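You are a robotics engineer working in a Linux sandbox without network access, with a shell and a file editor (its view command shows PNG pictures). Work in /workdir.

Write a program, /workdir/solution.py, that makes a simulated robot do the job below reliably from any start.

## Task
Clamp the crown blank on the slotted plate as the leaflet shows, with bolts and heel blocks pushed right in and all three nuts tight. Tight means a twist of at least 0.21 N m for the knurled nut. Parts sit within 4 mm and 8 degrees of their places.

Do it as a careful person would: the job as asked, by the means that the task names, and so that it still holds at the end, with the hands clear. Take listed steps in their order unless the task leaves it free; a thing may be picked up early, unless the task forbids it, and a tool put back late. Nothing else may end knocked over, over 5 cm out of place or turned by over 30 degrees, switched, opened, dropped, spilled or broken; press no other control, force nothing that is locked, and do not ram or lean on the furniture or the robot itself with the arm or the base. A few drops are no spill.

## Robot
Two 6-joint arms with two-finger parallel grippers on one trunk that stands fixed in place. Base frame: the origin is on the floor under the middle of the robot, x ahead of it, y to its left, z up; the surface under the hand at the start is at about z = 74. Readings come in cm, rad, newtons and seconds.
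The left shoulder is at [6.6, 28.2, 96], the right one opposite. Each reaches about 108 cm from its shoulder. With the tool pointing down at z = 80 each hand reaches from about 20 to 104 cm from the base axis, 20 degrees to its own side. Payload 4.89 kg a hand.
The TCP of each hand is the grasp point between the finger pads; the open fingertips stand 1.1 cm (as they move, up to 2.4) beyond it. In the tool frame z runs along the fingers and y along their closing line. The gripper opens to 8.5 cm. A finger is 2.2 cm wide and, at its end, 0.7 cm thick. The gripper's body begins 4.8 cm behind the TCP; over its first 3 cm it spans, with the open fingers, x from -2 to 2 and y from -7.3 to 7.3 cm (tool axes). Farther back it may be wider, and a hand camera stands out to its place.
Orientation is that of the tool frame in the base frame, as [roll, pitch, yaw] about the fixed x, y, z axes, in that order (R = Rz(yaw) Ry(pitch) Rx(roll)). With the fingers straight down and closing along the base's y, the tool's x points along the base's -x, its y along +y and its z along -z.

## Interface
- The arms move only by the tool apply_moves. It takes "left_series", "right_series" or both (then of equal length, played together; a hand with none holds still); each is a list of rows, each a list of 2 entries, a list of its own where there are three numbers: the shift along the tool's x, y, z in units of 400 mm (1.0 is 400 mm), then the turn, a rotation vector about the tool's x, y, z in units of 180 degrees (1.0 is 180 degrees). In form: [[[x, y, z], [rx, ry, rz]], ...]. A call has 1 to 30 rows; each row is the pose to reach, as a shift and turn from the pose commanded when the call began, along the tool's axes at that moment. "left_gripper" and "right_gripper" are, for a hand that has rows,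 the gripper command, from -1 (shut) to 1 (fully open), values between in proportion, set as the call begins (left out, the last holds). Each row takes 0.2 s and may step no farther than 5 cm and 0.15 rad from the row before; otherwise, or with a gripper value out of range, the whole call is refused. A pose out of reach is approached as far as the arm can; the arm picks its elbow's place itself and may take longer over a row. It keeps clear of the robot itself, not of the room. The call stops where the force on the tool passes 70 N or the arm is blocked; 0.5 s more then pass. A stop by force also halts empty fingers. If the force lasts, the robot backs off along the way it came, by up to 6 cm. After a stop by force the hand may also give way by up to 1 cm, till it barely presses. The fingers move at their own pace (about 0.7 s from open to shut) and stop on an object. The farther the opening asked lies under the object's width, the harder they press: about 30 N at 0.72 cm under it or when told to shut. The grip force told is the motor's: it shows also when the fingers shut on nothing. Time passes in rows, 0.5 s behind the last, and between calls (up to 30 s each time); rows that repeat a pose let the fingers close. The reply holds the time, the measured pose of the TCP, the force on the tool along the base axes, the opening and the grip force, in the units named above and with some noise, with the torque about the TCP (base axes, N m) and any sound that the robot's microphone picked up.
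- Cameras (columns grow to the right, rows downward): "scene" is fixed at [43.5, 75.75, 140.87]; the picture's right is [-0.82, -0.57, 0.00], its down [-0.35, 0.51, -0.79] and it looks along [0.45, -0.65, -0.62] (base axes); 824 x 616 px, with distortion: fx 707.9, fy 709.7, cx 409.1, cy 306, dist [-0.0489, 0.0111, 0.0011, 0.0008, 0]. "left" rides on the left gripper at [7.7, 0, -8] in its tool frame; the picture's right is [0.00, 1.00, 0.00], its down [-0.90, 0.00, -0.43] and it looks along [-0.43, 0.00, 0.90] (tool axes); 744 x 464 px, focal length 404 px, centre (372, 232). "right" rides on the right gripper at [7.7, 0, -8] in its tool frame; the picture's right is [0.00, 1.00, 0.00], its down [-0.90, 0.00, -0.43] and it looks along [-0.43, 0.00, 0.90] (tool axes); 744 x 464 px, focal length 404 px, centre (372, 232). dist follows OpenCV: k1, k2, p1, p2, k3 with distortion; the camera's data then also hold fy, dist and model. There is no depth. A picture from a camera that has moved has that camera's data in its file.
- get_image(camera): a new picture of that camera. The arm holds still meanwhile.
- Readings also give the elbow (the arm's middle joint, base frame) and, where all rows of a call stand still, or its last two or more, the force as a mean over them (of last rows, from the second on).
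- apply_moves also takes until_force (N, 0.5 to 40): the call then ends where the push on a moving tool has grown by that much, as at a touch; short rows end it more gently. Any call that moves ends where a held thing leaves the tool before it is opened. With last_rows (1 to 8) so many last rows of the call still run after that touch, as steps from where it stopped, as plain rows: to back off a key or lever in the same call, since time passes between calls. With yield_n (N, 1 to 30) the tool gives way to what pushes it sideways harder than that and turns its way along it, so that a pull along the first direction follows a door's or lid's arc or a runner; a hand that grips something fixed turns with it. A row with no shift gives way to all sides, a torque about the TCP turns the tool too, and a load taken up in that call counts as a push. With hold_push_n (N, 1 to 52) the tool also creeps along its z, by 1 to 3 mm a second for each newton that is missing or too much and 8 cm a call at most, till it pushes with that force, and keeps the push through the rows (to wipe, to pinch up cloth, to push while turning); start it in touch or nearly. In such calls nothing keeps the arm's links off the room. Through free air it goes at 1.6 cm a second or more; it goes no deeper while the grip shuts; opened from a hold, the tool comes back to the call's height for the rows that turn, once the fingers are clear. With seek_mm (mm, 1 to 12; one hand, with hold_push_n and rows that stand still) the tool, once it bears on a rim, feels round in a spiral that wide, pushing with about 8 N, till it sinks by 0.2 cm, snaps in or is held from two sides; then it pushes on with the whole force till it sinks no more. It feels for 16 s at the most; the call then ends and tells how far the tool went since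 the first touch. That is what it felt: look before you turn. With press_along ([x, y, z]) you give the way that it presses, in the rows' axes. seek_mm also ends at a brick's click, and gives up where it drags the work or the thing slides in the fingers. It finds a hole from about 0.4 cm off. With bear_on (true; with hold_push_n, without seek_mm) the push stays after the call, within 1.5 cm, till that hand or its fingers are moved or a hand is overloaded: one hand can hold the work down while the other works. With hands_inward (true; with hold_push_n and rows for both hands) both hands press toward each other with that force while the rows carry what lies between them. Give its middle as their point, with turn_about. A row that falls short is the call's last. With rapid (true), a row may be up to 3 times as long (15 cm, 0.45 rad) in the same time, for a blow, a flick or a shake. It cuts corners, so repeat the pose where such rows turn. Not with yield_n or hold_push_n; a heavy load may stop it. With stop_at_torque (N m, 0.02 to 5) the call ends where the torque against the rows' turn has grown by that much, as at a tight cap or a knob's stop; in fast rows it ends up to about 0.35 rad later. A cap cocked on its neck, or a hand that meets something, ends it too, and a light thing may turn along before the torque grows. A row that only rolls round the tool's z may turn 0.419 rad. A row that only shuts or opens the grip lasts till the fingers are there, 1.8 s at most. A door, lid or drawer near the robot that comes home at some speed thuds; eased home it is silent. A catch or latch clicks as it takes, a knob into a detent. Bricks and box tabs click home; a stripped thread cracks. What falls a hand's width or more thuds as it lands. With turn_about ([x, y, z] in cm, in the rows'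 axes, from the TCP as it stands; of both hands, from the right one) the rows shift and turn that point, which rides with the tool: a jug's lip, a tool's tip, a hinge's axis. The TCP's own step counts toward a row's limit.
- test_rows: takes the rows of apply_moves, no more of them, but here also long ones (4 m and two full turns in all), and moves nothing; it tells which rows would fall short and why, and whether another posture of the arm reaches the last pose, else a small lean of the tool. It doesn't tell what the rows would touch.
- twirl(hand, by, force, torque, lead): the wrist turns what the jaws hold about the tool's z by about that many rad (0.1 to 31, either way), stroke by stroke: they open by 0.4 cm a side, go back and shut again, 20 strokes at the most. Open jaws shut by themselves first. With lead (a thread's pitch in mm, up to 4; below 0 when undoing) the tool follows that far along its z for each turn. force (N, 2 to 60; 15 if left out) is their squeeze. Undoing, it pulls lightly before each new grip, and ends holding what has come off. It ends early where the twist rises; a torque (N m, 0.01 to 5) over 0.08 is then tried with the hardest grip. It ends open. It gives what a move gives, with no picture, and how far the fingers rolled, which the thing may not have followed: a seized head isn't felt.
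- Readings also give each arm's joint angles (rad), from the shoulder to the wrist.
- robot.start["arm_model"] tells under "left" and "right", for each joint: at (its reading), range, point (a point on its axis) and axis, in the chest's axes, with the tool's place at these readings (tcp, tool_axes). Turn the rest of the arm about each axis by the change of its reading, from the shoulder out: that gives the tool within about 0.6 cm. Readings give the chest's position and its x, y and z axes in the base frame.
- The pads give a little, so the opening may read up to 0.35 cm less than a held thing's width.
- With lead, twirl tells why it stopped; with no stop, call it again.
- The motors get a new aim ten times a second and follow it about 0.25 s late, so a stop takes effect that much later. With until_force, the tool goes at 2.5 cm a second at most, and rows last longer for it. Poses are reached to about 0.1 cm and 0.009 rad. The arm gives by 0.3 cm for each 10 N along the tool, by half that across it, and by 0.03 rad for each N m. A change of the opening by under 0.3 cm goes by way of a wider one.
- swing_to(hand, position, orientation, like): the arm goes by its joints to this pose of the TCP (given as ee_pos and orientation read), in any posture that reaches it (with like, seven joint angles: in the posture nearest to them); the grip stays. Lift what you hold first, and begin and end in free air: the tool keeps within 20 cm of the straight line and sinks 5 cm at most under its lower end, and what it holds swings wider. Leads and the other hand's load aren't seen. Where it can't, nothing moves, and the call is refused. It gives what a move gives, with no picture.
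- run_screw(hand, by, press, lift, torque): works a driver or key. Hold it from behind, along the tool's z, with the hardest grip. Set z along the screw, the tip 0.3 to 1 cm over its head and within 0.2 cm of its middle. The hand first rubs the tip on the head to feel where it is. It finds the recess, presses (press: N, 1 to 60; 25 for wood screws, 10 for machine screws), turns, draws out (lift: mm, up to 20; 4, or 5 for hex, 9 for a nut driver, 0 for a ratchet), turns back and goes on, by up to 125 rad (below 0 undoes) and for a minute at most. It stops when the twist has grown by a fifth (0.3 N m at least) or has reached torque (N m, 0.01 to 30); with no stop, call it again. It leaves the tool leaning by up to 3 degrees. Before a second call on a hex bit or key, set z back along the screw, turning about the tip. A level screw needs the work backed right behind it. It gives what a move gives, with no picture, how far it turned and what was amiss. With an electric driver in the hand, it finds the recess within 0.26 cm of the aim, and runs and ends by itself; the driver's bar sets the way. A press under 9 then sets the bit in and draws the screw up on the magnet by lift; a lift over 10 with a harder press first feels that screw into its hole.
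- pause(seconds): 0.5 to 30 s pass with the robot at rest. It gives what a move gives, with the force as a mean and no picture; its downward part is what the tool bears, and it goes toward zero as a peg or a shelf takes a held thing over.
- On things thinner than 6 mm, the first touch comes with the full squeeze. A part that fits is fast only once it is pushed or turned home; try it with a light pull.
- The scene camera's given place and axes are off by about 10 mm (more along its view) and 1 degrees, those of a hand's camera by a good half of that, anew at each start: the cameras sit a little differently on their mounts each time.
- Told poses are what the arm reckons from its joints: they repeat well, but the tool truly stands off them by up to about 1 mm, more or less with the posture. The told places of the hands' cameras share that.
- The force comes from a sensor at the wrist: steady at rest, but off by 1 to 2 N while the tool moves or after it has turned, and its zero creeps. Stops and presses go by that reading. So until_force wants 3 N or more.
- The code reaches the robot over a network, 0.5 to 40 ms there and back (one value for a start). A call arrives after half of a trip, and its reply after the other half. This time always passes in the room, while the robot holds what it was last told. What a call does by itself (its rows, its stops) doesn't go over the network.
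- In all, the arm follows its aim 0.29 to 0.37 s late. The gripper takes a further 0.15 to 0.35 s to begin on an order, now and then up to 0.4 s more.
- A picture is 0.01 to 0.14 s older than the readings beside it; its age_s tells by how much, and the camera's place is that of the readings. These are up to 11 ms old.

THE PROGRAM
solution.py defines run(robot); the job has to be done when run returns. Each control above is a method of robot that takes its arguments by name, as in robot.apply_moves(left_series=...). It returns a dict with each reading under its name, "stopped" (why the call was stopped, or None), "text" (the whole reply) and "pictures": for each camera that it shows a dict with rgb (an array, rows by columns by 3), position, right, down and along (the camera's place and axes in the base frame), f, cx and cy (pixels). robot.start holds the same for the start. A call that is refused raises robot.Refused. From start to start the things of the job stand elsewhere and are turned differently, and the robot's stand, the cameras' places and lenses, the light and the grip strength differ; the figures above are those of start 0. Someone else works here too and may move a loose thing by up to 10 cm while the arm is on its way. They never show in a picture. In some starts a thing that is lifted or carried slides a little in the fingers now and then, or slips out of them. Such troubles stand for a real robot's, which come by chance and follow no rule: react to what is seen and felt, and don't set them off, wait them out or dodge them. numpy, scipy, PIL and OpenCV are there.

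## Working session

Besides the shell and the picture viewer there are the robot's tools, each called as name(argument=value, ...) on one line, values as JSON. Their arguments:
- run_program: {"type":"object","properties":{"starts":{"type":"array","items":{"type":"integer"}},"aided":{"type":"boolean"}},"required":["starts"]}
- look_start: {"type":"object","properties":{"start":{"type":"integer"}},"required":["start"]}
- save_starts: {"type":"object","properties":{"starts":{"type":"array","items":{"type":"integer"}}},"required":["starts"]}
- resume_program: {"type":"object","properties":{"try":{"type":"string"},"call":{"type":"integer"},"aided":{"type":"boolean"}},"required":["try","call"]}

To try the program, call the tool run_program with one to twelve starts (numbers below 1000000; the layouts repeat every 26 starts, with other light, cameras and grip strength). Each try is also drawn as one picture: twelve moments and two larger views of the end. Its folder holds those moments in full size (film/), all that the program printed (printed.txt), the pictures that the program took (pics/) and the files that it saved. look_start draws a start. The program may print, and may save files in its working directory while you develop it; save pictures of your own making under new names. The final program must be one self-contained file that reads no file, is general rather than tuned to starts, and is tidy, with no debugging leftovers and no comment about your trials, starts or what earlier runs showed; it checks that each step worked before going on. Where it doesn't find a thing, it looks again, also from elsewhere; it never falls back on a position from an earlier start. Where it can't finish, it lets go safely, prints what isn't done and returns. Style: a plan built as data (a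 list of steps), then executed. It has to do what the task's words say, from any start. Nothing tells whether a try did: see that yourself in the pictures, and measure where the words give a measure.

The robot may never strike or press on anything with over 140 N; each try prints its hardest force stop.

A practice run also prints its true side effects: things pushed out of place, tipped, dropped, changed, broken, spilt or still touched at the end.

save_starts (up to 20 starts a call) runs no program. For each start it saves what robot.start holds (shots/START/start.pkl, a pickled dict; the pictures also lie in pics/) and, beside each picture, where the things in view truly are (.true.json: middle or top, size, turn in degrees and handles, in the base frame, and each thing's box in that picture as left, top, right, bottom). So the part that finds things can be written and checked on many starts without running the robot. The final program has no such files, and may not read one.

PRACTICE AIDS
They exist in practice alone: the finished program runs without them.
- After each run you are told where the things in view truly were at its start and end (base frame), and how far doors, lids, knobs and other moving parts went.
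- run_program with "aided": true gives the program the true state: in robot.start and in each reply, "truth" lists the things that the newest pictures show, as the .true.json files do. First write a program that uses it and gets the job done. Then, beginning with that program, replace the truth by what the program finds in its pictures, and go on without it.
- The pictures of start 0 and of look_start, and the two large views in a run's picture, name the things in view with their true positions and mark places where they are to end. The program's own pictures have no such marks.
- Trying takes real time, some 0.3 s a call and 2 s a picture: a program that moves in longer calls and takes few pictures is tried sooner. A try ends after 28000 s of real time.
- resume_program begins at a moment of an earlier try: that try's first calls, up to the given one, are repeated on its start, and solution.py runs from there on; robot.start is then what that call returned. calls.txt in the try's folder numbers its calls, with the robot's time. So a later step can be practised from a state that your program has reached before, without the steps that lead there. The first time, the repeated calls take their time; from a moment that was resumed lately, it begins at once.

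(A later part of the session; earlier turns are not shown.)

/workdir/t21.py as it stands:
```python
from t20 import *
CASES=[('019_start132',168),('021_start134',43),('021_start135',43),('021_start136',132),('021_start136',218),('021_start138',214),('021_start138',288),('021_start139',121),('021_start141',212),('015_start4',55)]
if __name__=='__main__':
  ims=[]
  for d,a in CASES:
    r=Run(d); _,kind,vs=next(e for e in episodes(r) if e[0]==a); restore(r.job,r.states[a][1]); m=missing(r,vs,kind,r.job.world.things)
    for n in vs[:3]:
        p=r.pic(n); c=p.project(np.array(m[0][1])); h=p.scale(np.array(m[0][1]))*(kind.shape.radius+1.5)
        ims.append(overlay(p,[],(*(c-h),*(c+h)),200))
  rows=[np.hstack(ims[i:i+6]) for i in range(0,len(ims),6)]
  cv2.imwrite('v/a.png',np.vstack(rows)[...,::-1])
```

run_program(starts=[225,226,227,228,229,230,231,232], aided=true)

```text
start 225: the program ran to its end; ended at 1054 s after 527 calls; force stops 0; side effects: none; picture: runs/025_start225/film.png
truly, at the start (base frame, cm): crown blank middle [76.4, -31.4, 75.9], turned 127.0 degrees; rest button middle [87.7, -48.7, 75.1], turned 46.0 degrees; tee bolt middle [96.6, 9.6, 77.9], turned -6.0 degrees; heel block middle [75.8, 12.0, 76.2], turned -4.0 degrees; strap clamp middle [78.0, 3.9, 74.7], turned -152.0 degrees; clamp washer middle [92.0, -32.3, 76.0], turned -92.0 degrees; rest button middle [96.7, -24.3, 75.1], turned 98.0 degrees; tee bolt middle [94.9, 1.1, 77.9], turned 40.0 degrees; heel block middle [83.0, 15.1, 76.2], turned -37.0 degrees; strap clamp middle [67.5, 11.9, 74.7], turned 150.0 degrees; clamp washer middle [91.8, -37.5, 76.0], turned -92.0 degrees; rest button middle [85.9, -26.8, 75.1], turned 133.0 degrees; tee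 bolt middle [95.9, 16.5, 77.9], turned 11.0 degrees; heel block middle [75.5, 23.4, 76.2], turned 12.0 degrees; strap clamp middle [68.7, 25.8, 74.7], turned -129.0 degrees; clamp washer middle [91.6, -42.7, 76.0], turned -92.0 degrees
truly, at the end (base frame, cm): crown blank middle [83.0, -11.0, 79.8], turned 49.0 degrees; tee bolt middle [77.4, -11.0, 79.1], turned -2.0 degrees; heel block middle [86.9, -17.9, 77.4], turned -60.0 degrees; strap clamp middle [86.1, -5.8, 80.2], turned 60.0 degrees; clamp washer middle [77.3, -11.0, 81.1], turned -122.0 degrees; tee bolt middle [85.8, -15.9, 79.1], turned -61.0 degrees; heel block middle [75.0, -11.0, 77.4], turned 0.0 degrees; strap clamp middle [86.1, -16.2, 80.2], turned -60.0 degrees; clamp washer middle [85.9, -6.1, 81.1], turned -60.0 degrees; rest button middle [81.4, -13.7, 76.8], turned 177.0 degrees; tee bolt middle [85.8, -6.1, 79.1], turned 60.0 degrees; heel block middle [87.0, -4.1, 77.4], turned 60.0 degrees; strap clamp middle [77.0, -11.0, 80.2], turned 180.0 degrees; clamp washer middle [85.8, -15.8, 81.1], turned -93.0 degrees; knurled nut middle [85.8, -6.1, 82.9], turned -122.0 degrees; knurled nut middle [77.4, -11.0, 82.9], turned 26.0 degrees

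start 226: the program ran to its end; ended at 1325 s after 597 calls; force stops 0; side effects: none; picture: runs/025_start226/film.png
truly, at the start (base frame, cm): crown blank middle [69.1, -11.4, 75.9], turned -71.0 degrees; rest button middle [61.8, -32.4, 75.1], turned 136.0 degrees; tee bolt middle [82.8, 23.8, 77.9], turned 23.0 degrees; heel block middle [80.9, 12.8, 76.2], turned 22.0 degrees; strap clamp middle [65.5, 16.0, 74.7], turned 95.0 degrees; clamp washer middle [87.9, -19.5, 76.0], turned -80.0 degrees; rest button middle [90.2, -38.2, 75.1], turned 140.0 degrees; tee bolt middle [92.3, 23.1, 77.9], turned 4.0 degrees; heel block middle [89.0, 14.0, 76.2], turned 17.0 degrees; strap clamp middle [74.4, 16.9, 74.7], turned 156.0 degrees; clamp washer middle [88.8, -24.6, 76.0], turned -80.0 degrees; rest button middle [96.0, -1.9, 75.1], turned 62.0 degrees; tee bolt middle [99.4, 23.5, 77.9], turned 15.0 degrees; heel block middle [76.7, 22.9, 76.2], turned 16.0 degrees; strap clamp middle [74.9, 39.7, 74.7], turned 24.0 degrees; clamp washer middle [89.7, -29.8, 76.0], turned -80.0 degrees
truly, at the end (base frame, cm): crown blank middle [83.0, -1.0, 79.8], turned -68.0 degrees; tee bolt middle [85.8, 3.8, 79.1], turned 60.0 degrees; heel block middle [82.5, 12.3, 76.1], turned -157.0 degrees; strap clamp middle [65.5, 16.0, 74.7], turned 95.0 degrees; clamp washer middle [87.9, -19.5, 76.0], turned -80.0 degrees; rest button middle [81.5, -3.7, 76.8], turned -170.0 degrees; tee bolt middle [77.4, -1.0, 79.1], turned 1.0 degrees; heel block middle [87.0, 5.8, 77.4], turned 60.0 degrees; strap clamp middle [74.4, 16.9, 74.7], turned 156.0 degrees; clamp washer middle [88.8, -24.6, 76.0], turned -80.0 degrees; tee bolt middle [85.8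, -5.9, 79.1], turned -60.0 degrees; heel block middle [87.0, -7.9, 77.4], turned -60.0 degrees; strap clamp middle [74.9, 39.7, 74.7], turned 24.0 degrees; clamp washer middle [89.7, -29.8, 76.0], turned -80.0 degrees; knurled nut middle [66.4, -30.4, 74.8], turned 62.0 degrees; knurled nut middle [74.2, -22.6, 74.8], turned -52.0 degrees

start 227: the program ran to its end; ended at 722 s after 412 calls; force stops 0; side effects: none; picture: runs/025_start227/film.png
truly, at the start (base frame, cm): crown blank middle [77.5, -9.4, 75.9], turned -81.0 degrees; rest button middle [73.5, 4.0, 76.3], turned 64.0 degrees; tee bolt middle [76.3, 31.0, 77.9], turned -10.0 degrees; heel block middle [81.6, 24.5, 76.2], turned 81.0 degrees; strap clamp middle [66.9, 20.2, 74.7], turned -143.0 degrees; clamp washer middle [101.0, -13.7, 76.0], turned -122.0 degrees; rest button middle [61.7, -15.1, 75.1], turned -125.0 degrees; tee bolt middle [86.4, 27.9, 77.9], turned -39.0 degrees; heel block middle [86.9, 22.2, 76.2], turned -6.0 degrees; strap clamp middle [67.0, 35.2, 74.7], turned -160.0 degrees; clamp washer middle [98.2, -18.1, 76.0], turned -122.0 degrees; rest button middle [70.8, 8.8, 76.3], turned 131.0 degrees; tee bolt middle [94.9, 30.3, 77.9], turned 15.0 degrees; heel block middle [78.7, 39.9, 76.2], turned -23.0 degrees; strap clamp middle [79.8, 48.2, 74.7], turned -34.0 degrees; clamp washer middle [95.5, -22.5, 76.0], turned -122.0 degrees
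truly, at the end (base frame, cm): crown blank middle [83.0, 9.0, 79.8], turned -66.0 degrees; tee bolt middle [85.8, 4.1, 79.1], turned -62.0 degrees; heel block middle [87.0, 15.9, 77.4], turned 59.0 degrees; strap clamp middle [77.0, 8.9, 80.2], turned 179.0 degrees; clamp washer middle [77.4, 9.0, 81.1], turned -108.0 degrees; tee bolt middle [85.8, 13.9, 79.1], turned 58.0 degrees; heel block middle [86.9, 2.1, 77.4], turned -60.0 degrees; strap clamp middle [86.1, 14.3, 80.2], turned 59.0 degrees; clamp washer middle [85.9, 13.9, 81.1], turned -76.0 degrees; rest button middle [81.4, 11.7, 76.8], turned 101.0 degrees; tee bolt middle [77.3, 9.0, 79.1], turned -1.0 degrees; heel block middle [75.0, 9.0, 77.4], turned 179.0 degrees; strap clamp middle [86.0, 3.8, 80.2], turned -61.0 degrees; clamp washer middle [85.8, 4.1, 81.1], turned -101.0 degrees; knurled nut middle [85.8, 13.9, 82.9], turned -89.0 degrees; knurled nut middle [77.3, 9.0, 82.9], turned -75.0 degrees

start 228: the program ran to its end; ended at 1198 s after 423 calls; force stops 0; side effects: fx washer2 on the floor; picture: runs/025_start228/film.png
truly, at the start (base frame, cm): crown blank middle [77.5, -13.6, 75.9], turned 111.0 degrees; rest button middle [62.1, -5.8, 75.1], turned -42.0 degrees; tee bolt middle [85.8, 23.6, 77.9], turned 11.0 degrees; heel block middle [83.4, 29.9, 76.2], turned -35.0 degrees; strap clamp middle [68.7, 27.5, 74.7], turned 83.0 degrees; clamp washer middle [96.1, -9.9, 76.0], turned -87.0 degrees; rest button middle [69.9, -21.5, 75.1], turned 174.0 degrees; tee bolt middle [97.3, 26.7, 77.9], turned -25.0 degrees; heel block middle [76.0, 26.1, 76.2], turned -19.0 degrees; strap clamp middle [76.7, 37.7, 74.7], turned -84.0 degrees; clamp washer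 middle [96.4, -15.1, 76.0], turned -87.0 degrees; rest button middle [62.5, -11.2, 75.1], turned -163.0 degrees; tee bolt middle [90.0, 35.7, 77.9], turned 30.0 degrees; heel block middle [83.1, 36.2, 76.2], turned 4.0 degrees; strap clamp middle [66.6, 50.0, 74.7], turned 146.0 degrees; clamp washer middle [96.7, -20.3, 76.0], turned -87.0 degrees
truly, at the end (base frame, cm): crown blank middle [83.0, 9.0, 79.8], turned 127.0 degrees; tee bolt middle [85.8, 4.2, 79.1], turned -60.0 degrees; heel block middle [86.9, 15.9, 77.4], turned 60.0 degrees; strap clamp middle [77.0, 9.1, 80.2], turned -180.0 degrees; clamp washer middle [85.8, 13.9, 81.1], turned -61.0 degrees; tee bolt middle [77.4, 9.0, 79.1], turned 0.0 degrees; heel block middle [75.1, 9.0, 77.4], turned 180.0 degrees; strap clamp middle [85.9, 3.8, 80.2], turned -61.0 degrees; clamp washer middle [85.8, 4.2, 81.1], turned -58.0 degrees; tee bolt middle [85.8, 13.9, 79.2], turned 60.0 degrees; heel block middle [87.0, 2.2, 77.4], turned -60.0 degrees; strap clamp middle [86.0, 14.3, 80.2], turned 60.0 degrees; knurled nut middle [80.4, -29.5, 74.8], turned -121.0 degrees; knurled nut middle [78.0, -23.4, 74.8], turned 146.0 degrees; button block middle [94.5, -15.2, 75.2], turned -87.0 degrees; leaflet middle [116.5, 5.9, 87.3], turned -72.0 degrees
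crash

start 229: the program ran to its end; ended at 889 s after 471 calls; force stops 0; side effects: none; picture: runs/025_start229/film.png
truly, at the start (base frame, cm): crown blank middle [68.1, -13.2, 75.9], turned -76.0 degrees; rest button middle [93.1, 9.4, 75.1], turned 103.0 degrees; tee bolt middle [86.8, 12.4, 77.9], turned -35.0 degrees; heel block middle [72.6, 18.3, 76.2], turned 33.0 degrees; strap clamp middle [69.1, 7.1, 74.7], turned -176.0 degrees; clamp washer middle [94.9, -15.5, 76.0], turned -90.0 degrees; rest button middle [101.0, -25.5, 75.1], turned 64.0 degrees; tee bolt middle [95.5, 19.6, 77.9], turned -24.0 degrees; heel block middle [80.7, 24.2, 76.2], turned 3.0 degrees; strap clamp middle [77.2, 12.9, 74.7], turned 17.0 degrees; clamp washer middle [94.9, -20.7, 76.0], turned -90.0 degrees; rest button middle [82.9, -31.6, 75.1], turned 9.0 degrees; tee bolt middle [93.8, 34.2, 77.9], turned -31.0 degrees; heel block middle [87.2, 36.7, 76.2], turned 3.0 degrees; strap clamp middle [74.7, 41.3, 74.7], turned -35.0 degrees; clamp washer middle [95.0, -25.9, 76.0], turned -90.0 degrees
truly, at the end (base frame, cm): crown blank middle [83.0, -1.0, 79.8], turned -85.0 degrees; rest button middle [81.5, -3.7, 76.8], turned 11.0 degrees; tee bolt middle [85.8, 3.9, 79.1], turned 57.0 degrees; heel block middle [87.0, -7.8, 77.4], turned -60.0 degrees; strap clamp middle [86.0, -6.2, 80.2], turned -60.0 degrees; clamp washer middle [77.3, -0.9, 81.1], turned -91.0 degrees; tee bolt middle [85.8, -5.9, 79.1], turned -60.0 degrees; heel block middle [75.0, -1.0, 77.4], turned 0.0 degrees; strap clamp middle [76.9, -0.9, 80.2], turned 179.0 degrees; clamp washer middle [85.8, 3.9, 81.1], turned -61.0 degrees; tee bolt middle [77.4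, -1.0, 79.1], turned 178.0 degrees; heel block middle [87.0, 5.9, 77.4], turned 60.0 degrees; strap clamp middle [86.0, 4.2, 80.2], turned 60.0 degrees; clamp washer middle [85.8, -5.9, 81.1], turned -60.0 degrees; knurled nut middle [77.4, -1.0, 82.9], turned -31.0 degrees; knurled nut middle [85.8, 3.9, 82.9], turned -100.0 degrees

start 230: the program ran to its end; ended at 946 s after 492 calls; force stops 0; side effects: none; picture: runs/025_start230/film.png
truly, at the start (base frame, cm): crown blank middle [77.1, -21.8, 75.9], turned -86.0 degrees; rest button middle [73.3, -14.7, 75.1], turned -58.0 degrees; tee bolt middle [86.9, 19.5, 77.9], turned -15.0 degrees; heel block middle [72.3, 7.7, 76.2], turned -33.0 degrees; strap clamp middle [64.6, 21.6, 74.7], turned 157.0 degrees; clamp washer middle [91.0, -20.8, 76.0], turned -90.0 degrees; rest button middle [74.4, -7.2, 76.3], turned -109.0 degrees; tee bolt middle [80.5, 13.4, 77.9], turned 0.0 degrees; heel block middle [90.4, 12.0, 76.2], turned -34.0 degrees; strap clamp middle [73.2, 25.7, 74.7], turned -14.0 degrees; clamp washer middle [91.0, -26.0, 76.0], turned -90.0 degrees; rest button middle [95.3, -29.3, 75.1], turned -95.0 degrees; tee bolt middle [84.7, 34.0, 77.9], turned 2.0 degrees; heel block middle [94.0, 34.6, 76.2], turned 31.0 degrees; strap clamp middle [70.3, 39.2, 74.7], turned -178.0 degrees; clamp washer middle [91.0, -31.2, 76.0], turned -90.0 degrees
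truly, at the end (base frame, cm): crown blank middle [83.0, -1.0, 79.8], turned -72.0 degrees; rest button middle [81.4, 1.7, 76.8], turned -122.0 degrees; tee bolt middle [77.4, -1.0, 79.1], turned 178.0 degrees; heel block middle [87.0, -7.9, 77.4], turned -60.0 degrees; strap clamp middle [86.0, -6.2, 80.2], turned -60.0 degrees; clamp washer middle [85.8, 3.9, 81.1], turned -48.0 degrees; rest button middle [81.4, -3.7, 76.8], turned -118.0 degrees; tee bolt middle [85.8, -5.9, 79.1], turned -62.0 degrees; heel block middle [75.1, -1.0, 77.4], turned -1.0 degrees; strap clamp middle [86.1, 4.2, 80.2], turned 59.0 degrees; clamp washer middle [85.8, -5.9, 81.1], turned -20.0 degrees; tee bolt middle [85.8, 3.9, 79.1], turned 59.0 degrees; heel block middle [87.0, 5.9, 77.4], turned 60.0 degrees; strap clamp middle [76.9, -1.0, 80.2], turned 179.0 degrees; clamp washer middle [77.4, -1.0, 81.1], turned -75.0 degrees; knurled nut middle [77.4, -1.0, 82.9], turned -113.0 degrees

start 231: the program ran to its end; ended at 1689 s after 728 calls; force stops 0; side effects: none; picture: runs/025_start231/film.png
truly, at the start (base frame, cm): crown blank middle [81.8, -27.2, 75.9], turned -101.0 degrees; rest button middle [99.3, -43.9, 75.1], turned 173.0 degrees; tee bolt middle [98.7, 10.6, 77.9], turned 18.0 degrees; heel block middle [86.1, 15.8, 76.2], turned -10.0 degrees; strap clamp middle [72.4, 8.0, 74.7], turned 179.0 degrees; clamp washer middle [95.2, -23.4, 76.0], turned -77.0 degrees; rest button middle [78.0, -19.9, 75.1], turned 93.0 degrees; tee bolt middle [94.5, 20.4, 77.9], turned -19.0 degrees; heel block middle [90.9, 8.9, 76.2], turned 13.0 degrees; strap clamp middle [75.0, 18.4, 74.7], turned -153.0 degrees; clamp washer middle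 [96.4, -28.5, 76.0], turned -77.0 degrees; rest button middle [90.6, -40.6, 75.1], turned 141.0 degrees; tee bolt middle [91.1, 15.5, 77.9], turned 39.0 degrees; heel block middle [89.1, 21.9, 76.2], turned -8.0 degrees; strap clamp middle [83.0, 25.5, 74.7], turned 140.0 degrees; clamp washer middle [97.5, -33.5, 76.0], turned -77.0 degrees
truly, at the end (base frame, cm): crown blank middle [88.0, -6.0, 79.8], turned -86.0 degrees; rest button middle [86.5, -8.7, 76.8], turned -58.0 degrees; tee bolt middle [82.4, -6.0, 79.2], turned 0.0 degrees; heel block middle [91.9, 0.9, 77.4], turned 60.0 degrees; strap clamp middle [91.0, -11.2, 80.2], turned -60.0 degrees; clamp washer middle [94.6, -21.9, 75.6], turned 101.0 degrees; tee bolt middle [90.8, -10.8, 79.1], turned -60.0 degrees; strap clamp middle [81.9, -6.1, 80.2], turned -180.0 degrees; clamp washer middle [69.6, -15.0, 74.2], turned 2.0 degrees; tee bolt middle [90.8, -1.2, 79.1], turned -120.0 degrees; heel block middle [80.1, -6.0, 77.4], turned 0.0 degrees; strap clamp middle [91.1, -0.8, 80.2], turned 60.0 degrees; clamp washer middle [90.8, -10.8, 81.1], turned -46.0 degrees; knurled nut middle [77.5, -36.4, 74.8], turned -96.0 degrees; knurled nut middle [70.7, -37.7, 74.8], turned 93.0 degrees; knurled nut middle [68.2, -23.2, 74.8], turned -94.0 degrees

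start 232: the program ran to its end; ended at 1069 s after 568 calls; force stops 0; side effects: none; picture: runs/025_start232/film.png
truly, at the start (base frame, cm): crown blank middle [73.0, -14.8, 75.9], turned 25.0 degrees; rest button middle [97.4, 9.9, 75.1], turned -88.0 degrees; tee bolt middle [85.4, 19.9, 77.9], turned 18.0 degrees; heel block middle [75.7, 14.6, 76.2], turned 19.0 degrees; strap clamp middle [67.7, 6.3, 74.7], turned -56.0 degrees; clamp washer middle [93.6, -23.2, 76.0], turned -96.0 degrees; rest button middle [64.7, -5.9, 75.1], turned -178.0 degrees; tee bolt middle [95.1, 16.0, 77.9], turned -17.0 degrees; heel block middle [79.9, 24.3, 76.2], turned 1.0 degrees; strap clamp middle [72.9, 21.9, 74.7], turned -24.0 degrees; clamp washer middle [93.1, -28.4, 76.0], turned -96.0 degrees; rest button middle [87.2, -15.3, 75.1], turned 72.0 degrees; tee bolt middle [87.8, 32.4, 77.9], turned -16.0 degrees; heel block middle [93.5, 23.9, 76.2], turned 76.0 degrees; strap clamp middle [67.3, 32.7, 74.7], turned -159.0 degrees; clamp washer middle [92.6, -33.5, 76.0], turned -96.0 degrees
truly, at the end (base frame, cm): crown blank middle [83.0, -1.0, 79.8], turned 40.0 degrees; rest button middle [81.5, -3.7, 76.8], turned -12.0 degrees; tee bolt middle [85.8, 3.9, 79.1], turned -122.0 degrees; heel block middle [87.0, -7.9, 77.4], turned -61.0 degrees; strap clamp middle [86.1, -6.3, 80.2], turned -61.0 degrees; clamp washer middle [85.9, 3.8, 81.1], turned -73.0 degrees; tee bolt middle [77.4, -1.0, 79.1], turned -2.0 degrees; strap clamp middle [76.9, -1.0, 80.2], turned 180.0 degrees; clamp washer middle [85.8, -5.9, 81.1], turned -62.0 degrees; tee bolt middle [85.8, -5.9, 79.1], turned -62.0 degrees; heel block middle [75.0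, -1.0, 77.4], turned 0.0 degrees; strap clamp middle [86.0, 4.3, 80.2], turned 59.0 degrees; clamp washer middle [77.4, -1.0, 81.1], turned 3.0 degrees; knurled nut middle [77.4, -1.0, 82.9], turned 110.0 degrees; knurled nut middle [85.8, 3.9, 82.9], turned 172.0 degrees; knurled nut middle [85.8, -5.9, 82.9], turned 14.0 degrees
```

```bash
cd /workdir; tail -45 runs/025_start228/out.txt | cut -c1-260; echo ------; tail -75 runs/025_start226/out.txt | cut -c1-220
```

```text
[407 1140]   confirm False 0.12 d [0. 0. 0.] err[ 10.24 -11.67  -6.43]
seat the washer of the near slot: the washer is no longer where it was
[407 1140] == let go
[409 1143] == seat the washer of the near slot
[409 1143]  plan washer~ R cost 5.8 tilt(24,24) from [95.9 -7.7 75.1] to [94.8 -5.1 75.2] 7s
[411 1153]   confirm False 0.02 d [0. 0. 0.] err[ 10.12 -11.89  -6.04]
seat the washer of the near slot: the washer is no longer where it was
[411 1153] == let go
[413 1155] == seat the washer of the near slot
[419 1165]  stock 0s {'washer': 1} []
[419 1165]  stock 2s {'washer': 1} []
[419 1165]  aslant 16s -2 ['[ 91.1 -21.6  74.8] 105 0.49', '[ 98.2 -21.3  75.1] 60 0.55', '[ 91.  -19.8  74.7] 102 0.63']
[419 1165]  plan washer~ R cost 4.5 tilt(24,24) from [ 98.2 -21.3  75.1] to [ 99.2 -18.5  75. ] 7s
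[421 1195]   confirm False 0.05 d [0. 0. 0.] err[ 12.4  -25.49  -5.96]
seat the washer of the near slot: the washer is no longer where it was
[421 1195] == let go
[423 1198] == seat the washer of the near slot
Traceback (most recent call last):
  File "solution.py", line 1945, in run
    try: _run(R)
         ~~~~^^^
  File "solution.py", line 1866, in run
    carry_out(robot, job, step)
    ~~~~~~~~~^^^^^^^^^^^^^^^^^^
  File "solution.py", line 1858, in carry_out
    setbacks = 0 if attempt(robot, step.text, step.action, job, *step.what, count) else setbacks + 1
                    ~~~~~~~^^^^^^^^^^^^^^^^^^^^^^^^^^^^^^^^^^^^^^^^^^^^^^^^^^^^^^^
  File "solution.py", line 1941, in attempt
    return _attempt(robot,text,*a)
  File "solution.py", line 1845, in attempt
    action(*arguments)
    ~~~~~~^^^^^^^^^^^^
  File "solution.py", line 1716, in seat
    move = self.planner.next_move(kind, slot)
  File "solution.py", line 1914, in g
    if after: after(r,b,*a,**k)
              ~~~~~^^^^^^^^^^^^
  File "solution.py", line 1924, in <lambda>
    _hook(Planner,'next_move',lambda r,b,*a:_p(' plan',_desc(r),'%.0fs'%(_tm.process_time()-b)),lambda *a:_tm.process_time())
                                                       ~~~~~^^^
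  File "solution.py", line 1918, in _desc
    a=m.start@m.grip.tool; b=m.way[0]@m.grip.tool; t=lambda T:np.degrees(np.arctan2(-T[2,0],-T[2,2]))
      ^^^^^^^
AttributeError: 'NoneType' object has no attribute 'start'
[423 1198] end
------
[434 950]  aslant 4s 1 ['[63.5 37.5 75.1] 89 0.61']
[434 950]  aslant 4s 1 ['[63.5 37.5 75.1] 89 0.61']
[434 950]  aslant 4s 1 ['[63.5 37.5 75.1] 89 0.61']
[434 950]  plan heel block* L cost 8.2 tilt(41,-49) from [63.5 37.5 75.1] to [63.5 25.5 74. ] 1s
[437 974]   confirm True 0.77 d [ 0.1   0.   -0.01] err[ 0.04 -0.05  0.04]/-82 tilt90
[439 978]   feel 0.05 e [0.03 0.04 0.05] F [-0.5  0.  -0.3] 
[441 981]   feel 0.01 e [ 0.01 -0.02 -0.01] F [ 0.2  0.3 -2.1] 
[443 986]   in_hand 0.01 0.62 d [-0.   -0.   -0.01] ry -0.00 err[-0.18 -0.04  0.09]/0
[445 990]   feel 0.35 e [-0.01 -0.05  0.35] F [0.7 0.  0.9] hit
[449 993]   confirm True 0.61 d [-0.04 -0.02 -0.  ] err[-0.14 -0.02 -0.  ]/1
[449 993] == seat the heel block of the left slot
[455 1003]  stock 1s {'heel block': np.int64(1)} []
[455 1003]  stock 1s {'heel block': np.int64(1)} []
[455 1003]  aslant 3s 1 []
[455 1003]  aslant 2s 1 []
[455 1003]  aslant 3s 1 []
[467 1024]  stock 1s {'heel block': np.int64(1)} []
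[473 1035]  stock 1s {'heel block': np.int64(1)} []
[473 1035]  stock 1s {'heel block': np.int64(1)} []
[473 1035]  aslant 4s 1 []
[473 1035]  aslant 4s 1 []
[473 1035]  aslant 4s 1 []
[486 1068]  stock 3s {'heel block': np.int64(1)} []
[492 1081]  stock 1s {'heel block': np.int64(1)} []
[492 1081]  stock 1s {'heel block': np.int64(1)} []
[492 1081]  aslant 3s 1 []
[492 1081]  aslant 4s 1 []
[492 1081]  aslant 3s 1 []
[492 1081]  plan heel block L cost 0.8 tilt(0,0) from [63.5 25.4 76.2] to [86.8  5.8 75.2] 0s
[495 1101]   confirm True 0.71 d [ 0.03  0.02 -0.  ] err[-0.05 -0.03 -0.  ]/-0
[497 1105]   feel 0.05 e [ 0.03 -0.02  0.05] F [0.2 0.  0.1] 
[499 1108]   feel 0.06 e [-0.07  0.03 -0.06] F [-0.6 -0.2 -1.5] 
[501 1112]   in_hand 0.47 0.66 d [-0.07  0.    0.47] ry 0.00 err[-0.1   0.02 -0.07]/-0
[503 1116]   feel 0.22 e [0.04 0.05 0.22] F [-1.1  0.3  2.1] 
[504 1118]   feel 0.48 e [ 0.27  0.4  -0.01] F [4.3 8.8 2.3] 
[508 1122]   confirm True 0.84 d [ 0.1   0.05 -0.  ] err[-0.07  0.04 -0.  ]/0
[508 1122] == seat the heel block of the near slot
[514 1133]  stock 2s {'heel block': 1} []
[514 1133]  stock 1s {'heel block': 1} []
[514 1133]  aslant 3s 1 []
[514 1133]  aslant 3s 1 []
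[514 1133]  aslant 3s 1 []
[526 1156]  stock 2s {'heel block': 1} []
[532 1168]  stock 1s {'heel block': 1} []
[532 1168]  stock 1s {'heel block': 1} []
[532 1168]  aslant 4s 1 []
[532 1168]  aslant 3s 1 []
[532 1168]  aslant 3s 1 []
[545 1193]  stock 3s {'heel block': 1} []
[551 1206]  stock 1s {'heel block': 1} []
[551 1206]  stock 1s {'heel block': 1} []
[551 1206]  aslant 3s 1 []
[551 1206]  aslant 3s 1 []
[551 1206]  aslant 3s 1 []
seat the heel block of the near slot: no heel block is to be found
[551 1206] == let go
[553 1220] == seat the heel block of the near slot
[559 1230]  stock 1s {'heel block': 1} []
[559 1230]  stock 1s {'heel block': 1} []
[559 1230]  aslant 4s 1 []
[559 1230]  aslant 4s 1 []
[559 1230]  aslant 3s 1 []
[571 1255]  stock 1s {'heel block': 1} []
[577 1267]  stock 1s {'heel block': 1} []
[577 1267]  stock 1s {'heel block': 1} []
[577 1267]  aslant 4s 1 []
[577 1267]  aslant 4s 1 []
[577 1267]  aslant 4s 1 []
[590 1298]  stock 3s {'heel block': 1} []
[596 1311]  stock 1s {'heel block': 1} []
[596 1311]  stock 1s {'heel block': 1} []
[596 1311]  aslant 3s 1 []
[596 1311]  aslant 0s 1 []
[596 1311]  aslant 4s 1 []
[597 1325] end
```

```bash
cd /workdir && grep -n "seat the washer" runs/025_start231/out.txt | head -1; awk '/seat the washer/{f=1} f' runs/025_start231/out.txt | cut -c1-220 | head -150
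```

```text
199:[395 840] == seat the washer of the right slot
[395 840] == seat the washer of the right slot
[395 840]  plan washer R cost 0.8 tilt(7,7) from [ 96.2 -28.5  75.9] to [ 90.7 -10.9  81.5] 0s
[397 843]   confirm True 0.90 d [ 0.   -0.03 -0.  ] err[-0.16 -0.06 -0.07]
[399 848]   feel -0.07 e [-0.04  0.01 -0.07] F [ 0.3 -1.2  0.4] 
[401 851]   feel -0.01 e [0.   0.02 0.01] F [-0.3  0.3  0.2] 
[403 854] DROP washer [ 91.5 -14.6  86.7]
seat the washer of the right slot: slipped
[404 855] == let go
[408 859] == seat the washer of the right slot
[414 868]  stock 0s {} []
[414 868]  plan washer R cost 0.8 tilt(7,7) from [ 95.1 -23.4  75.9] to [ 90.7 -10.9  81.5] 2s
[416 874]   confirm True 0.88 d [-0.03 -0.03 -0.  ] err[-0.14 -0.06 -0.07]
[418 878]   feel 0.03 e [ 0.05 -0.1   0.03] F [0.6 0.9 0.1] 
[420 882]   feel 0.01 e [ 0.02 -0.   -0.01] F [ 0.2 -0.2 -0.8] 
[422 885] DROP washer [ 91.3 -13.5  87.1]
seat the washer of the right slot: slipped
[423 886] == let go
[427 890] == seat the washer of the right slot
[433 899]  stock 1s {} ['washer [ 94.6 -21.8  75.1] 0.48']
[433 899]  stock 4s {} ['washer [ 94.6 -21.9  75.1] 0.52']
[433 899]  aslant 6s -1 ['[ 94.6 -21.9  75.1] 0 0.52', '[ 91.7 -33.8  74.9] 100 0.57']
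[433 899]  plan washer R cost 0.8 tilt(7,7) from [ 97.3 -33.6  75.9] to [ 90.7 -10.9  81.5] 2s
[435 916]   confirm True 0.88 d [-0.08 -0.04 -0.  ] err[-0.23 -0.17 -0.07]
[437 921]   feel -0.02 e [ 0.02 -0.   -0.02] F [0.2 0.5 1. ] 
[439 924]   feel 0.00 e [-0.02  0.03 -0.  ] F [-0.4 -0.3 -0.6] 
[441 926]   in_hand 0.03 0.81 d [-0.03 -0.    0.  ] ry 0.00 err[-0.13 -0.06  0.01] tilt2
[443 930]   feel 0.02 e [0.04 0.01 0.02] F [ 0.1 -0.8  0.1] 
[447 934]   confirm True 0.87 d [ 0.06  0.07 -0.  ] err[-0.05 -0.05 -0.07]
[447 934] == seat the washer of the left slot
[447 934]  plan washer* R cost 3.4 tilt(0,0) from [ 93.9 -18.6  74.1] to [ 69.5 -30.   73.9] 18s
[449 956]   confirm True 0.85 d [-0.03 -0.04 -0.  ] err[-0.2  -0.1  -0.07]
[451 961]   feel -0.01 e [-0.01  0.03 -0.01] F [-0.2  0.2 -0.2] 
[453 964]   feel 0.02 e [-0.05 -0.04 -0.02] F [ 0.2  0.2 -0.8] 
[455 967]   in_hand 0.01 0.68 d [0. 0. 0.] ry 0.00 err[-0.19 -0.04 -0.04]
[457 971]   feel 0.33 e [ 0.03 -0.04  0.33] F [-0.1 -0.1  0.4] hit
[461 974]   confirm True 0.96 d [ 0.08 -0.01 -0.  ] err[-0.12 -0.01 -0.07]
[461 974] == seat the washer of the left slot
[461 974]  plan washer* R cost 2.7 tilt(0,0) from [ 69.6 -30.   74.1] to [ 69.5 -15.   73.9] 15s
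[463 990]   confirm True 0.94 d [ 0.03  0.02 -0.  ] err[-0.09  0.01 -0.07]
[465 995]   feel -0.03 e [ 0.02  0.03 -0.03] F [-0.1  0.7 -0.6] 
[467 998]   feel 0.02 e [-0.05 -0.03 -0.02] F [-0.7 -0.4  0. ] 
[469 1000]   in_hand 0.02 0.72 d [0.02 0.   0.  ] ry 0.00 err[-0.1   0.01 -0.  ]
[471 1004]   feel 0.38 e [-0.01 -0.    0.38] F [0.7 0.3 1.3] hit
[475 1007]   confirm True 0.94 d [ 0.01  0.02 -0.  ] err[-0.09  0.02 -0.07]
[475 1007] == seat the washer of the left slot
[475 1007]  plan washer* R cost 2.7 tilt(0,0) from [ 69.5 -15.   74.1] to [ 69.5 -30.   73.9] 21s
[477 1029]   confirm True 0.95 d [ 0.01 -0.   -0.  ] err[-0.09  0.02 -0.07]
[479 1033]   feel 0.05 e [-0.   -0.    0.05] F [ 0.4  0.6 -0.1] 
[481 1037]   feel 0.06 e [ 0.05  0.01 -0.06] F [-0.5 -0.5 -0.3] 
[483 1039]   in_hand 0.02 0.72 d [0.02 0.   0.  ] ry 0.00 err[-0.11 -0.06 -0.08] tilt1
[485 1042]   feel 0.30 e [0.03 0.02 0.3 ] F [ 0.3 -0.1  1.2] hit
[489 1047]   confirm True 0.95 d [-0.02  0.01 -0.  ] err[-0.12  0.01 -0.07]
[489 1047] == seat the washer of the left slot
[489 1047]  plan washer* R cost 2.7 tilt(0,0) from [ 69.5 -30.   74.1] to [ 69.5 -15.   73.9] 12s
[491 1060]   confirm True 0.96 d [ 0.01  0.   -0.  ] err[-0.1   0.01 -0.07]
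[493 1064]   feel 0.03 e [-0.01 -0.01  0.03] F [ 0.2 -0.1 -0.1] 
[495 1068]   feel 0.00 e [ 0.01  0.02 -0.  ] F [ 0.  -0.4  0.1] 
[497 1070]   in_hand 0.03 0.71 d [0.03 0.   0.  ] ry 0.00 err[-0.06  0.03 -0.12] tilt1
[499 1073]   feel 0.26 e [0.06 0.   0.26] F [0.5 0.  0.6] hit
[503 1078]   confirm True 0.94 d [ 0.04  0.01 -0.  ] err[-0.06  0.01 -0.07]
[503 1078] == seat the washer of the left slot
[503 1078]  plan washer* R cost 2.7 tilt(0,0) from [ 69.5 -15.   74.1] to [ 69.5 -30.   73.9] 18s
[505 1097]   confirm True 0.95 d [-0.01  0.03 -0.  ] err[-0.07  0.03 -0.07]
[507 1101]   feel -0.03 e [ 0.03 -0.02 -0.03] F [-0.4 -0.9  0.3] 
[509 1104]   feel 0.05 e [-0.03 -0.03 -0.05] F [ 0.   0.3 -0.7] 
[511 1107]   in_hand 0.00 0.75 d [-0.  0.  0.] ry 0.00 err[-0.15 -0.03 -0.  ]
[513 1110]   feel 0.31 e [-0.07  0.    0.31] F [-0.1 -0.6  0.3] hit
[517 1115]   confirm True 0.95 d [-0.02  0.02 -0.  ] err[-0.12  0.02 -0.07]
[517 1115] == seat the washer of the left slot
[517 1115]  plan washer* R cost 2.7 tilt(0,0) from [ 69.5 -30.   74.1] to [ 69.5 -15.   73.9] 17s
[519 1133]   confirm True 0.95 d [-0.  0. -0.] err[-0.13  0.02 -0.07]
[521 1138]   feel -0.04 e [ 0.05  0.01 -0.04] F [0.3 0.9 0.2] 
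[523 1141]   feel 0.01 e [-0.04 -0.02 -0.01] F [ 0.5  0.3 -0.5] 
[525 1143]   in_hand 0.01 0.69 d [0.01 0.   0.  ] ry 0.00 err[-0.18  0.03  0.02] tilt1
[527 1146]   feel 0.34 e [-0.03 -0.01  0.34] F [-0.1  0.2  1.3] hit
[531 1150]   confirm True 0.94 d [-0.   -0.02 -0.  ] err[-0.1  -0.02 -0.07]
[531 1150] == seat the washer of the left slot
[531 1150]  plan washer* R cost 2.7 tilt(0,0) from [ 69.5 -15.   74.1] to [ 69.5 -30.   73.9] 16s
[533 1167]   confirm True 0.96 d [ 0.01  0.02 -0.  ] err[-0.09  0.   -0.07]
[535 1171]   feel 0.05 e [-0.05  0.06  0.05] F [-0.8  0.   0.2] 
[537 1174]   feel 0.10 e [-0.01 -0.01 -0.1 ] F [ 0.7 -0.2 -0.8] 
[539 1177]   in_hand 0.02 0.72 d [0.02 0.   0.  ] ry 0.00 err[-0.11 -0.04 -0.03]
[541 1180]   feel 0.27 e [-0.05 -0.01  0.27] F [ 0.4 -0.4  1.1] hit
[545 1184]   confirm True 0.95 d [-0.03 -0.02 -0.  ] err[-0.13 -0.02 -0.07]
[545 1184] == seat the washer of the left slot
[545 1184]  plan washer* R cost 2.7 tilt(0,0) from [ 69.5 -30.   74.1] to [ 69.5 -15.   73.9] 15s
[547 1200]   confirm True 0.95 d [ 0.02  0.01 -0.  ] err[-0.11 -0.01 -0.07]
[549 1204]   feel 0.00 e [-0.05  0.09  0.  ] F [ 0.5  0.7 -0.1] 
[551 1207]   feel 0.03 e [-0.   -0.05 -0.03] F [-0.3 -0.1 -0.2] 
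[553 1210]   in_hand 0.00 0.74 d [-0.  0.  0.] ry 0.00 err[-0.14  0.01 -0.04] tilt1
[555 1213]   feel 0.32 e [0.05 0.02 0.32] F [-1.1  0.   0.9] hit
[559 1217]   confirm True 0.94 d [ 0.07  0.06 -0.  ] err[-0.13 -0.04 -0.07]
[559 1217] == seat the washer of the left slot
[559 1217]  plan washer* R cost 2.7 tilt(0,0) from [ 69.6 -14.9  74.1] to [ 69.5 -30.   73.9] 21s
[561 1239]   confirm True 0.94 d [ 0.01  0.   -0.  ] err[-0.12 -0.04 -0.07]
[563 1243]   feel 0.06 e [0.04 0.05 0.06] F [0.2 0.2 0.3] 
[565 1246]   feel 0.06 e [-0.03 -0.02 -0.06] F [-0.8  0.2 -0.3] 
[567 1249]   in_hand 0.01 0.69 d [0.01 0.   0.  ] ry 0.00 err[-0.2  -0.02 -0.06]
[569 1252]   feel 0.30 e [-0.03  0.04  0.3 ] F [0.1 0.1 1.2] hit
[573 1256]   confirm True 0.93 d [-0.02  0.08 -0.  ] err[-0.12 -0.02 -0.07]
[573 1256] == seat the washer of the left slot
[573 1256]  plan washer* R cost 2.7 tilt(0,0) from [ 69.5 -29.9  74.1] to [ 69.5 -15.   73.9] 16s
[575 1272]   confirm True 0.96 d [ 0.01 -0.01 -0.  ] err[-0.12 -0.02 -0.07]
[577 1276]   feel 0.02 e [ 0.02 -0.01  0.02] F [-0.1  0.4 -0.4] 
[579 1280]   feel 0.01 e [ 0.01  0.04 -0.01] F [ 0.1 -0.1  0.4] 
[581 1282]   in_hand 0.03 0.73 d [-0.03  0.   -0.  ] ry 0.00 err[-0.05 -0.   -0.09]
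[583 1285]   feel 0.34 e [ 0.02 -0.03  0.34] F [0.4 0.6 0.6] hit
[587 1290]   confirm True 0.95 d [ 0.01 -0.02 -0.  ] err[-0.09 -0.02 -0.07]
[587 1290] == seat the washer of the left slot
[587 1290]  plan washer* R cost 2.7 tilt(0,0) from [ 69.5 -15.   74.1] to [ 69.5 -30.   73.9] 17s
[589 1308]   confirm True 0.94 d [-0.01  0.01 -0.  ] err[-0.11 -0.02 -0.07]
[591 1312]   feel -0.03 e [-0.08  0.04 -0.03] F [-0.8 -0.3  0.7] 
[593 1316]   feel 0.08 e [-0.03  0.01 -0.08] F [-0.7  0.  -0.3] 
[595 1318]   in_hand 0.06 0.73 d [0.06 0.   0.01] ry 0.00 err[-0.16 -0.04 -0.  ] tilt1
[597 1321]   feel 0.34 e [-0.03 -0.05  0.34] F [-0.2 -0.1  0.7] hit
[601 1325]   confirm True 0.94 d [ 0.01  0.01 -0.  ] err[-0.19  0.01 -0.07]
[601 1325] == seat the washer of the left slot
[601 1325]  plan washer* R cost 2.7 tilt(0,0) from [ 69.5 -30.   74.1] to [ 69.5 -15.   73.9] 20s
[603 1345]   confirm True 0.95 d [ 0.01 -0.   -0.  ] err[-0.18  0.01 -0.07]
[605 1350]   feel -0.01 e [ 0.02 -0.01 -0.01] F [-0.4  0.3 -0.5] 
[607 1353]   feel 0.12 e [ 0.02 -0.03 -0.12] F [ 0.  -0.2 -0.5] 
[609 1355]   in_hand 0.03 0.74 d [0.03 0.   0.  ] ry 0.00 err[-0.08  0.   -0.09] tilt1
[611 1359]   feel 0.33 e [ 0.03 -0.02  0.33] F [ 0.  -0.2  1.7] hit
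[615 1363]   confirm True 0.95 d [ 0.03 -0.01 -0.  ] err[-0.17 -0.01 -0.07]
[615 1363] == seat the washer of the left slot
[615 1363]  plan washer* R cost 2.7 tilt(0,0) from [ 69.5 -15.   74.1] to [ 69.5 -30.   73.9] 23s
[617 1388]   confirm True 0.94 d [ 0.03  0.01 -0.  ] err[-0.14 -0.01 -0.07]
[619 1392]   feel 0.02 e [ 0.06 -0.01  0.02] F [-0.2 -0.5 -0.2] 
[621 1395]   feel 0.06 e [-0.    0.   -0.06] F [ 0.  -0.7 -1.5] 
[623 1398]   in_hand 0.03 0.75 d [-0.03  0.   -0.  ] ry 0.00 err[-0.11  0.02 -0.06] tilt1
[625 1401]   feel 0.30 e [0.08 0.02 0.3 ] F [-1.3  0.5  1.8] hit
[629 1404]   confirm True 0.95 d [ 0.03  0.02 -0.  ] err[-0.17  0.02 -0.07]
[629 1404] == seat the washer of the left slot
[629 1404]  plan washer* R cost 2.7 tilt(0,0) from [ 69.5 -30.   74.1] to [ 69.5 -15.   73.9] 20s
[631 1426]   confirm True 0.94 d [-0.01  0.02 -0.  ] err[-0.17  0.04 -0.07]
[633 1430]   feel -0.01 e [ 0.    0.05 -0.01] F [ 0.2 -0.3 -0.4] 
[635 1433]   feel 0.01 e [-0.07  0.03 -0.01] F [-0.1  0.2 -0.3] 
[637 1436]   in_hand 0.02 0.68 d [0.02 0.   0.  ] ry 0.00 err[-0.13  0.01 -0.  ] tilt1
[639 1439]   feel 0.31 e [0.03 0.01 0.31] F [0.1 0.1 1.1] hit
[643 1442]   confirm True 0.93 d [ 0.    0.02 -0.  ] err[-0.1   0.02 -0.07]
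[643 1442] == seat the washer of the left slot
[643 1442]  plan washer* R cost 2.7 tilt(0,0) from [ 69.5 -15.   74.1] to [ 69.5 -30.   73.9] 24s
[645 1468]   confirm True 0.94 d [-0.03 -0.01 -0.  ] err[-0.12  0.01 -0.07]
[647 1472]   feel -0.03 e [ 0.07 -0.04 -0.03] F [ 0.1 -0.2  0.6] 
[649 1476]   feel 0.08 e [ 0.01 -0.02 -0.08] F [ 0.  -0.5  0.1] 
[651 1478]   in_hand 0.07 0.70 d [0.07 0.   0.01] ry 0.00 err[-0.17 -0.02 -0.02]
[653 1481]   feel 0.37 e [ 0.02 -0.01  0.37] F [ 0.  -0.3  0.6] hit
[657 1485]   confirm True 0.95 d [ 0.06 -0.01 -0.  ] err[-0.14 -0.01 -0.07]
[657 1485] == seat the washer of the left slot
[657 1485]  plan washer* R cost 2.7 tilt(0,0) from [ 69.6 -30.   74.1] to [ 69.5 -15.   73.9] 22s
```

```bash
cd /workdir && cat rl.py; cat t18.py; cat t24.py; grep -n "DROP" runs/025_start226/out.txt runs/025_start228/out.txt
```

```text
from lib import *
KK={k.name:k for k in MOVABLE+(LEAFLET,PLATE)}
def restore(j,s):
    w=j.world; A={a.side:a for a in j.arms}
    for side,*v in s['arms']: a=A[side]; a.frame,a.mount,a.lag,a.table_tint=v
    w.things=[Thing(KK[n],*v) for n,*v in s['things']]; w.table=s['table']; w.spots=s['spots']; w.plate=next((t for t in w.things if t.kind is PLATE),None)
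    j.seated={(KK[n],k):w.things[i] for (n,k),i in s['seated'].items()}; j.planner.active=A.get(s['active']); j.load=s['load'] and Thing(KK[s['load'][0]],s['load'][1]); j.last_seen=s['last']; j.twists=s['twists']
class Run:
    def __init__(s,d):
        s.d=glob.glob('runs/'+d)[0]; L=pickle.load(open(s.d+'/log.pkl','rb')); s.start=L['start']; s.log={e['n']:e for e in L['log']}; s.states=L['states']; s.job=Job(s); s.files=dict(zip(s.log,sorted((f for f in glob.glob(s.d+'/pics/*.png') if '/000_' not in f),key=lambda f:int(f.split('/')[-1].split('_')[0])))); s.arms={a.side:a for a in s.job.arms}
    def pic(s,n,state=True):
        e=s.log[n]; a=s.arms[e['side']]
        if state: restore(s.job,e['state'])
        a.gap=e['gap']; return Picture(a,dict(e['shot'],rgb=cv2.imread(s.files[n])[...,::-1]))
    def by(s,*names): return [n for n,e in s.log.items() if e['by'] in names]
    def held(s): return [n for n,e in s.log.items() if e['state']['load']]
    def true(s,n,t):
        c=[u for u in s.log[n]['truth'] or [] if u['name']==NAMES.get(t.kind.name,t.kind.name)]
        return min(c,key=lambda u:norm(u['centre']-t.middle)) if c else None
def runs(p): return [Run(d[5:]) for d in sorted(glob.glob('runs/'+p))]
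# planner test: every kind x every down x random places; perfect execution
from t24 import *
rng=np.random.default_rng(int(sys.argv[2]) if len(sys.argv)>2 else 0)
RS=[Run(d) for d in ('018_start104','018_start115','018_start113')]
for kind in [k for k in SEATS if any(w in k.name for w in sys.argv[1].split(','))]:
  for down in kind.downs:
    out=[]
    for trial in range(9):
        r=RS[trial%3]; j=r.job; ns=[k for k,v in r.states.items() if kind.name in v[0] and 'seat' in v[0]]
        restore(j,r.states[ns[-1]][1]); w=j.world; slot=[s for s in range(kind.count) if (kind,s) not in j.seated][0]
        p=w.loose(kind)[0]
        while 1:
            spot=np.array([rng.uniform(57,103),rng.uniform(-52,52),w.table])
            p.pose=shifted(about_z(rng.uniform(0,7))@kind.resting(down),spot)
            if min(t.distance(p.hull).min() for t in w.besides(p))>.8: break
        s=''; log=[]; t0=time.time()
        for k in range(7):
            m=j.planner.next_move(kind,slot)
            if m is None: s+='X(%d,%d)'%tuple(spot[:2]); break
            log.append(desc(m)); s+=m.arm.side[0] if m.part is p else 'o'; m.part.pose=m.way[-1]; j.planner.active=m.arm
            if m.final: break
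        else: s+='LOOP'; print(*log[:4],sep='\n')
        out.append(s+('/%ds'%(time.time()-t0) if time.time()-t0>10 else ''))
    print(kind.name,down,' '.join(out),flush=True)
from t21 import *
def desc(m):
    a=m.start@m.grip.tool; b=m.way[0]@m.grip.tool; t=lambda T:np.degrees(np.arctan2(-T[2,0],-T[2,2]))
    return '%s%s %s cost %.1f tilt(%d,%d) w %.1f from %s lean %d to %s lean %d'%(m.part.kind.name,'' if m.final else '~' if m.wiped else '*',m.arm.side[0].upper(),m.cost,round(t(a)),round(t(b)),m.grip.width,m.part.middle.round(1),np.degrees(lean_of(m.part.pose)),m.way[-1][:3,3].round(1),np.degrees(lean_of(m.way[-1])))
def chain(j,kind):
    slot=next(s for s in (1,2,0)[-kind.count:] if (kind,s) not in j.seated)
    for k in range(6):
        t=time.process_time()
        mv=j.planner.next_move(kind,slot)
        if mv is None: print('    none'); return False
        print('    ',desc(mv),'%.0fs'%(time.process_time()-t),flush=True)
        if mv.final: return True
        mv.part.pose=mv.way[-1]
        if kind is BLANK and lean_of(mv.part.pose)<.8: mv.part.pose=pose(np.r_[mv.part.middle[:2],j.world.table]) if not mv.wiped else mv.part.pose
if __name__=='__main__':
  for d,a in [CASES[int(i)] for i in sys.argv[1:]]:
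    r=Run(d); _,kind,vs=next(e for e in episodes(r) if e[0]==a); pics=[r.pic(n) for n in vs[:3]]; restore(r.job,r.states[a][1]); w=r.job.world; m=missing(r,vs,kind,w.things); c=np.array(m[0][1])
    l=rad(m[0][2]); Ts=[shifted(T,c-apply(T,kind.shape.middle)) for s in ((1,0),(0,1)) for T in kind.all_round((*s,-1/np.tan(l)))]
    t=best_find(w.weigh(kind,T,pics,FREE) for T in Ts); w.things=w.besides(*w.loose(kind))+[t]
    print(d,m,t.score); chain(r.job,kind)
runs/025_start226/out.txt:59:[125 239] DROP tee bolt [89.  19.6 90.1]
runs/025_start226/out.txt:105:[205 405] DROP heel block [78.4 16.8 90.5]
runs/025_start226/out.txt:144:[271 562] DROP heel block [77.1  6.7 87.7]
runs/025_start226/out.txt:166:[316 664] DROP heel block [88.3  8.4 88.1]
runs/025_start228/out.txt:76:[155 292] DROP heel block [84.9 20.5 84.9]
runs/025_start228/out.txt:120:[228 432] DROP strap clamp [81.2 10.1 88.2]
runs/025_start228/out.txt:170:[318 596] DROP washer [83.9 -2.1 85.3]
```

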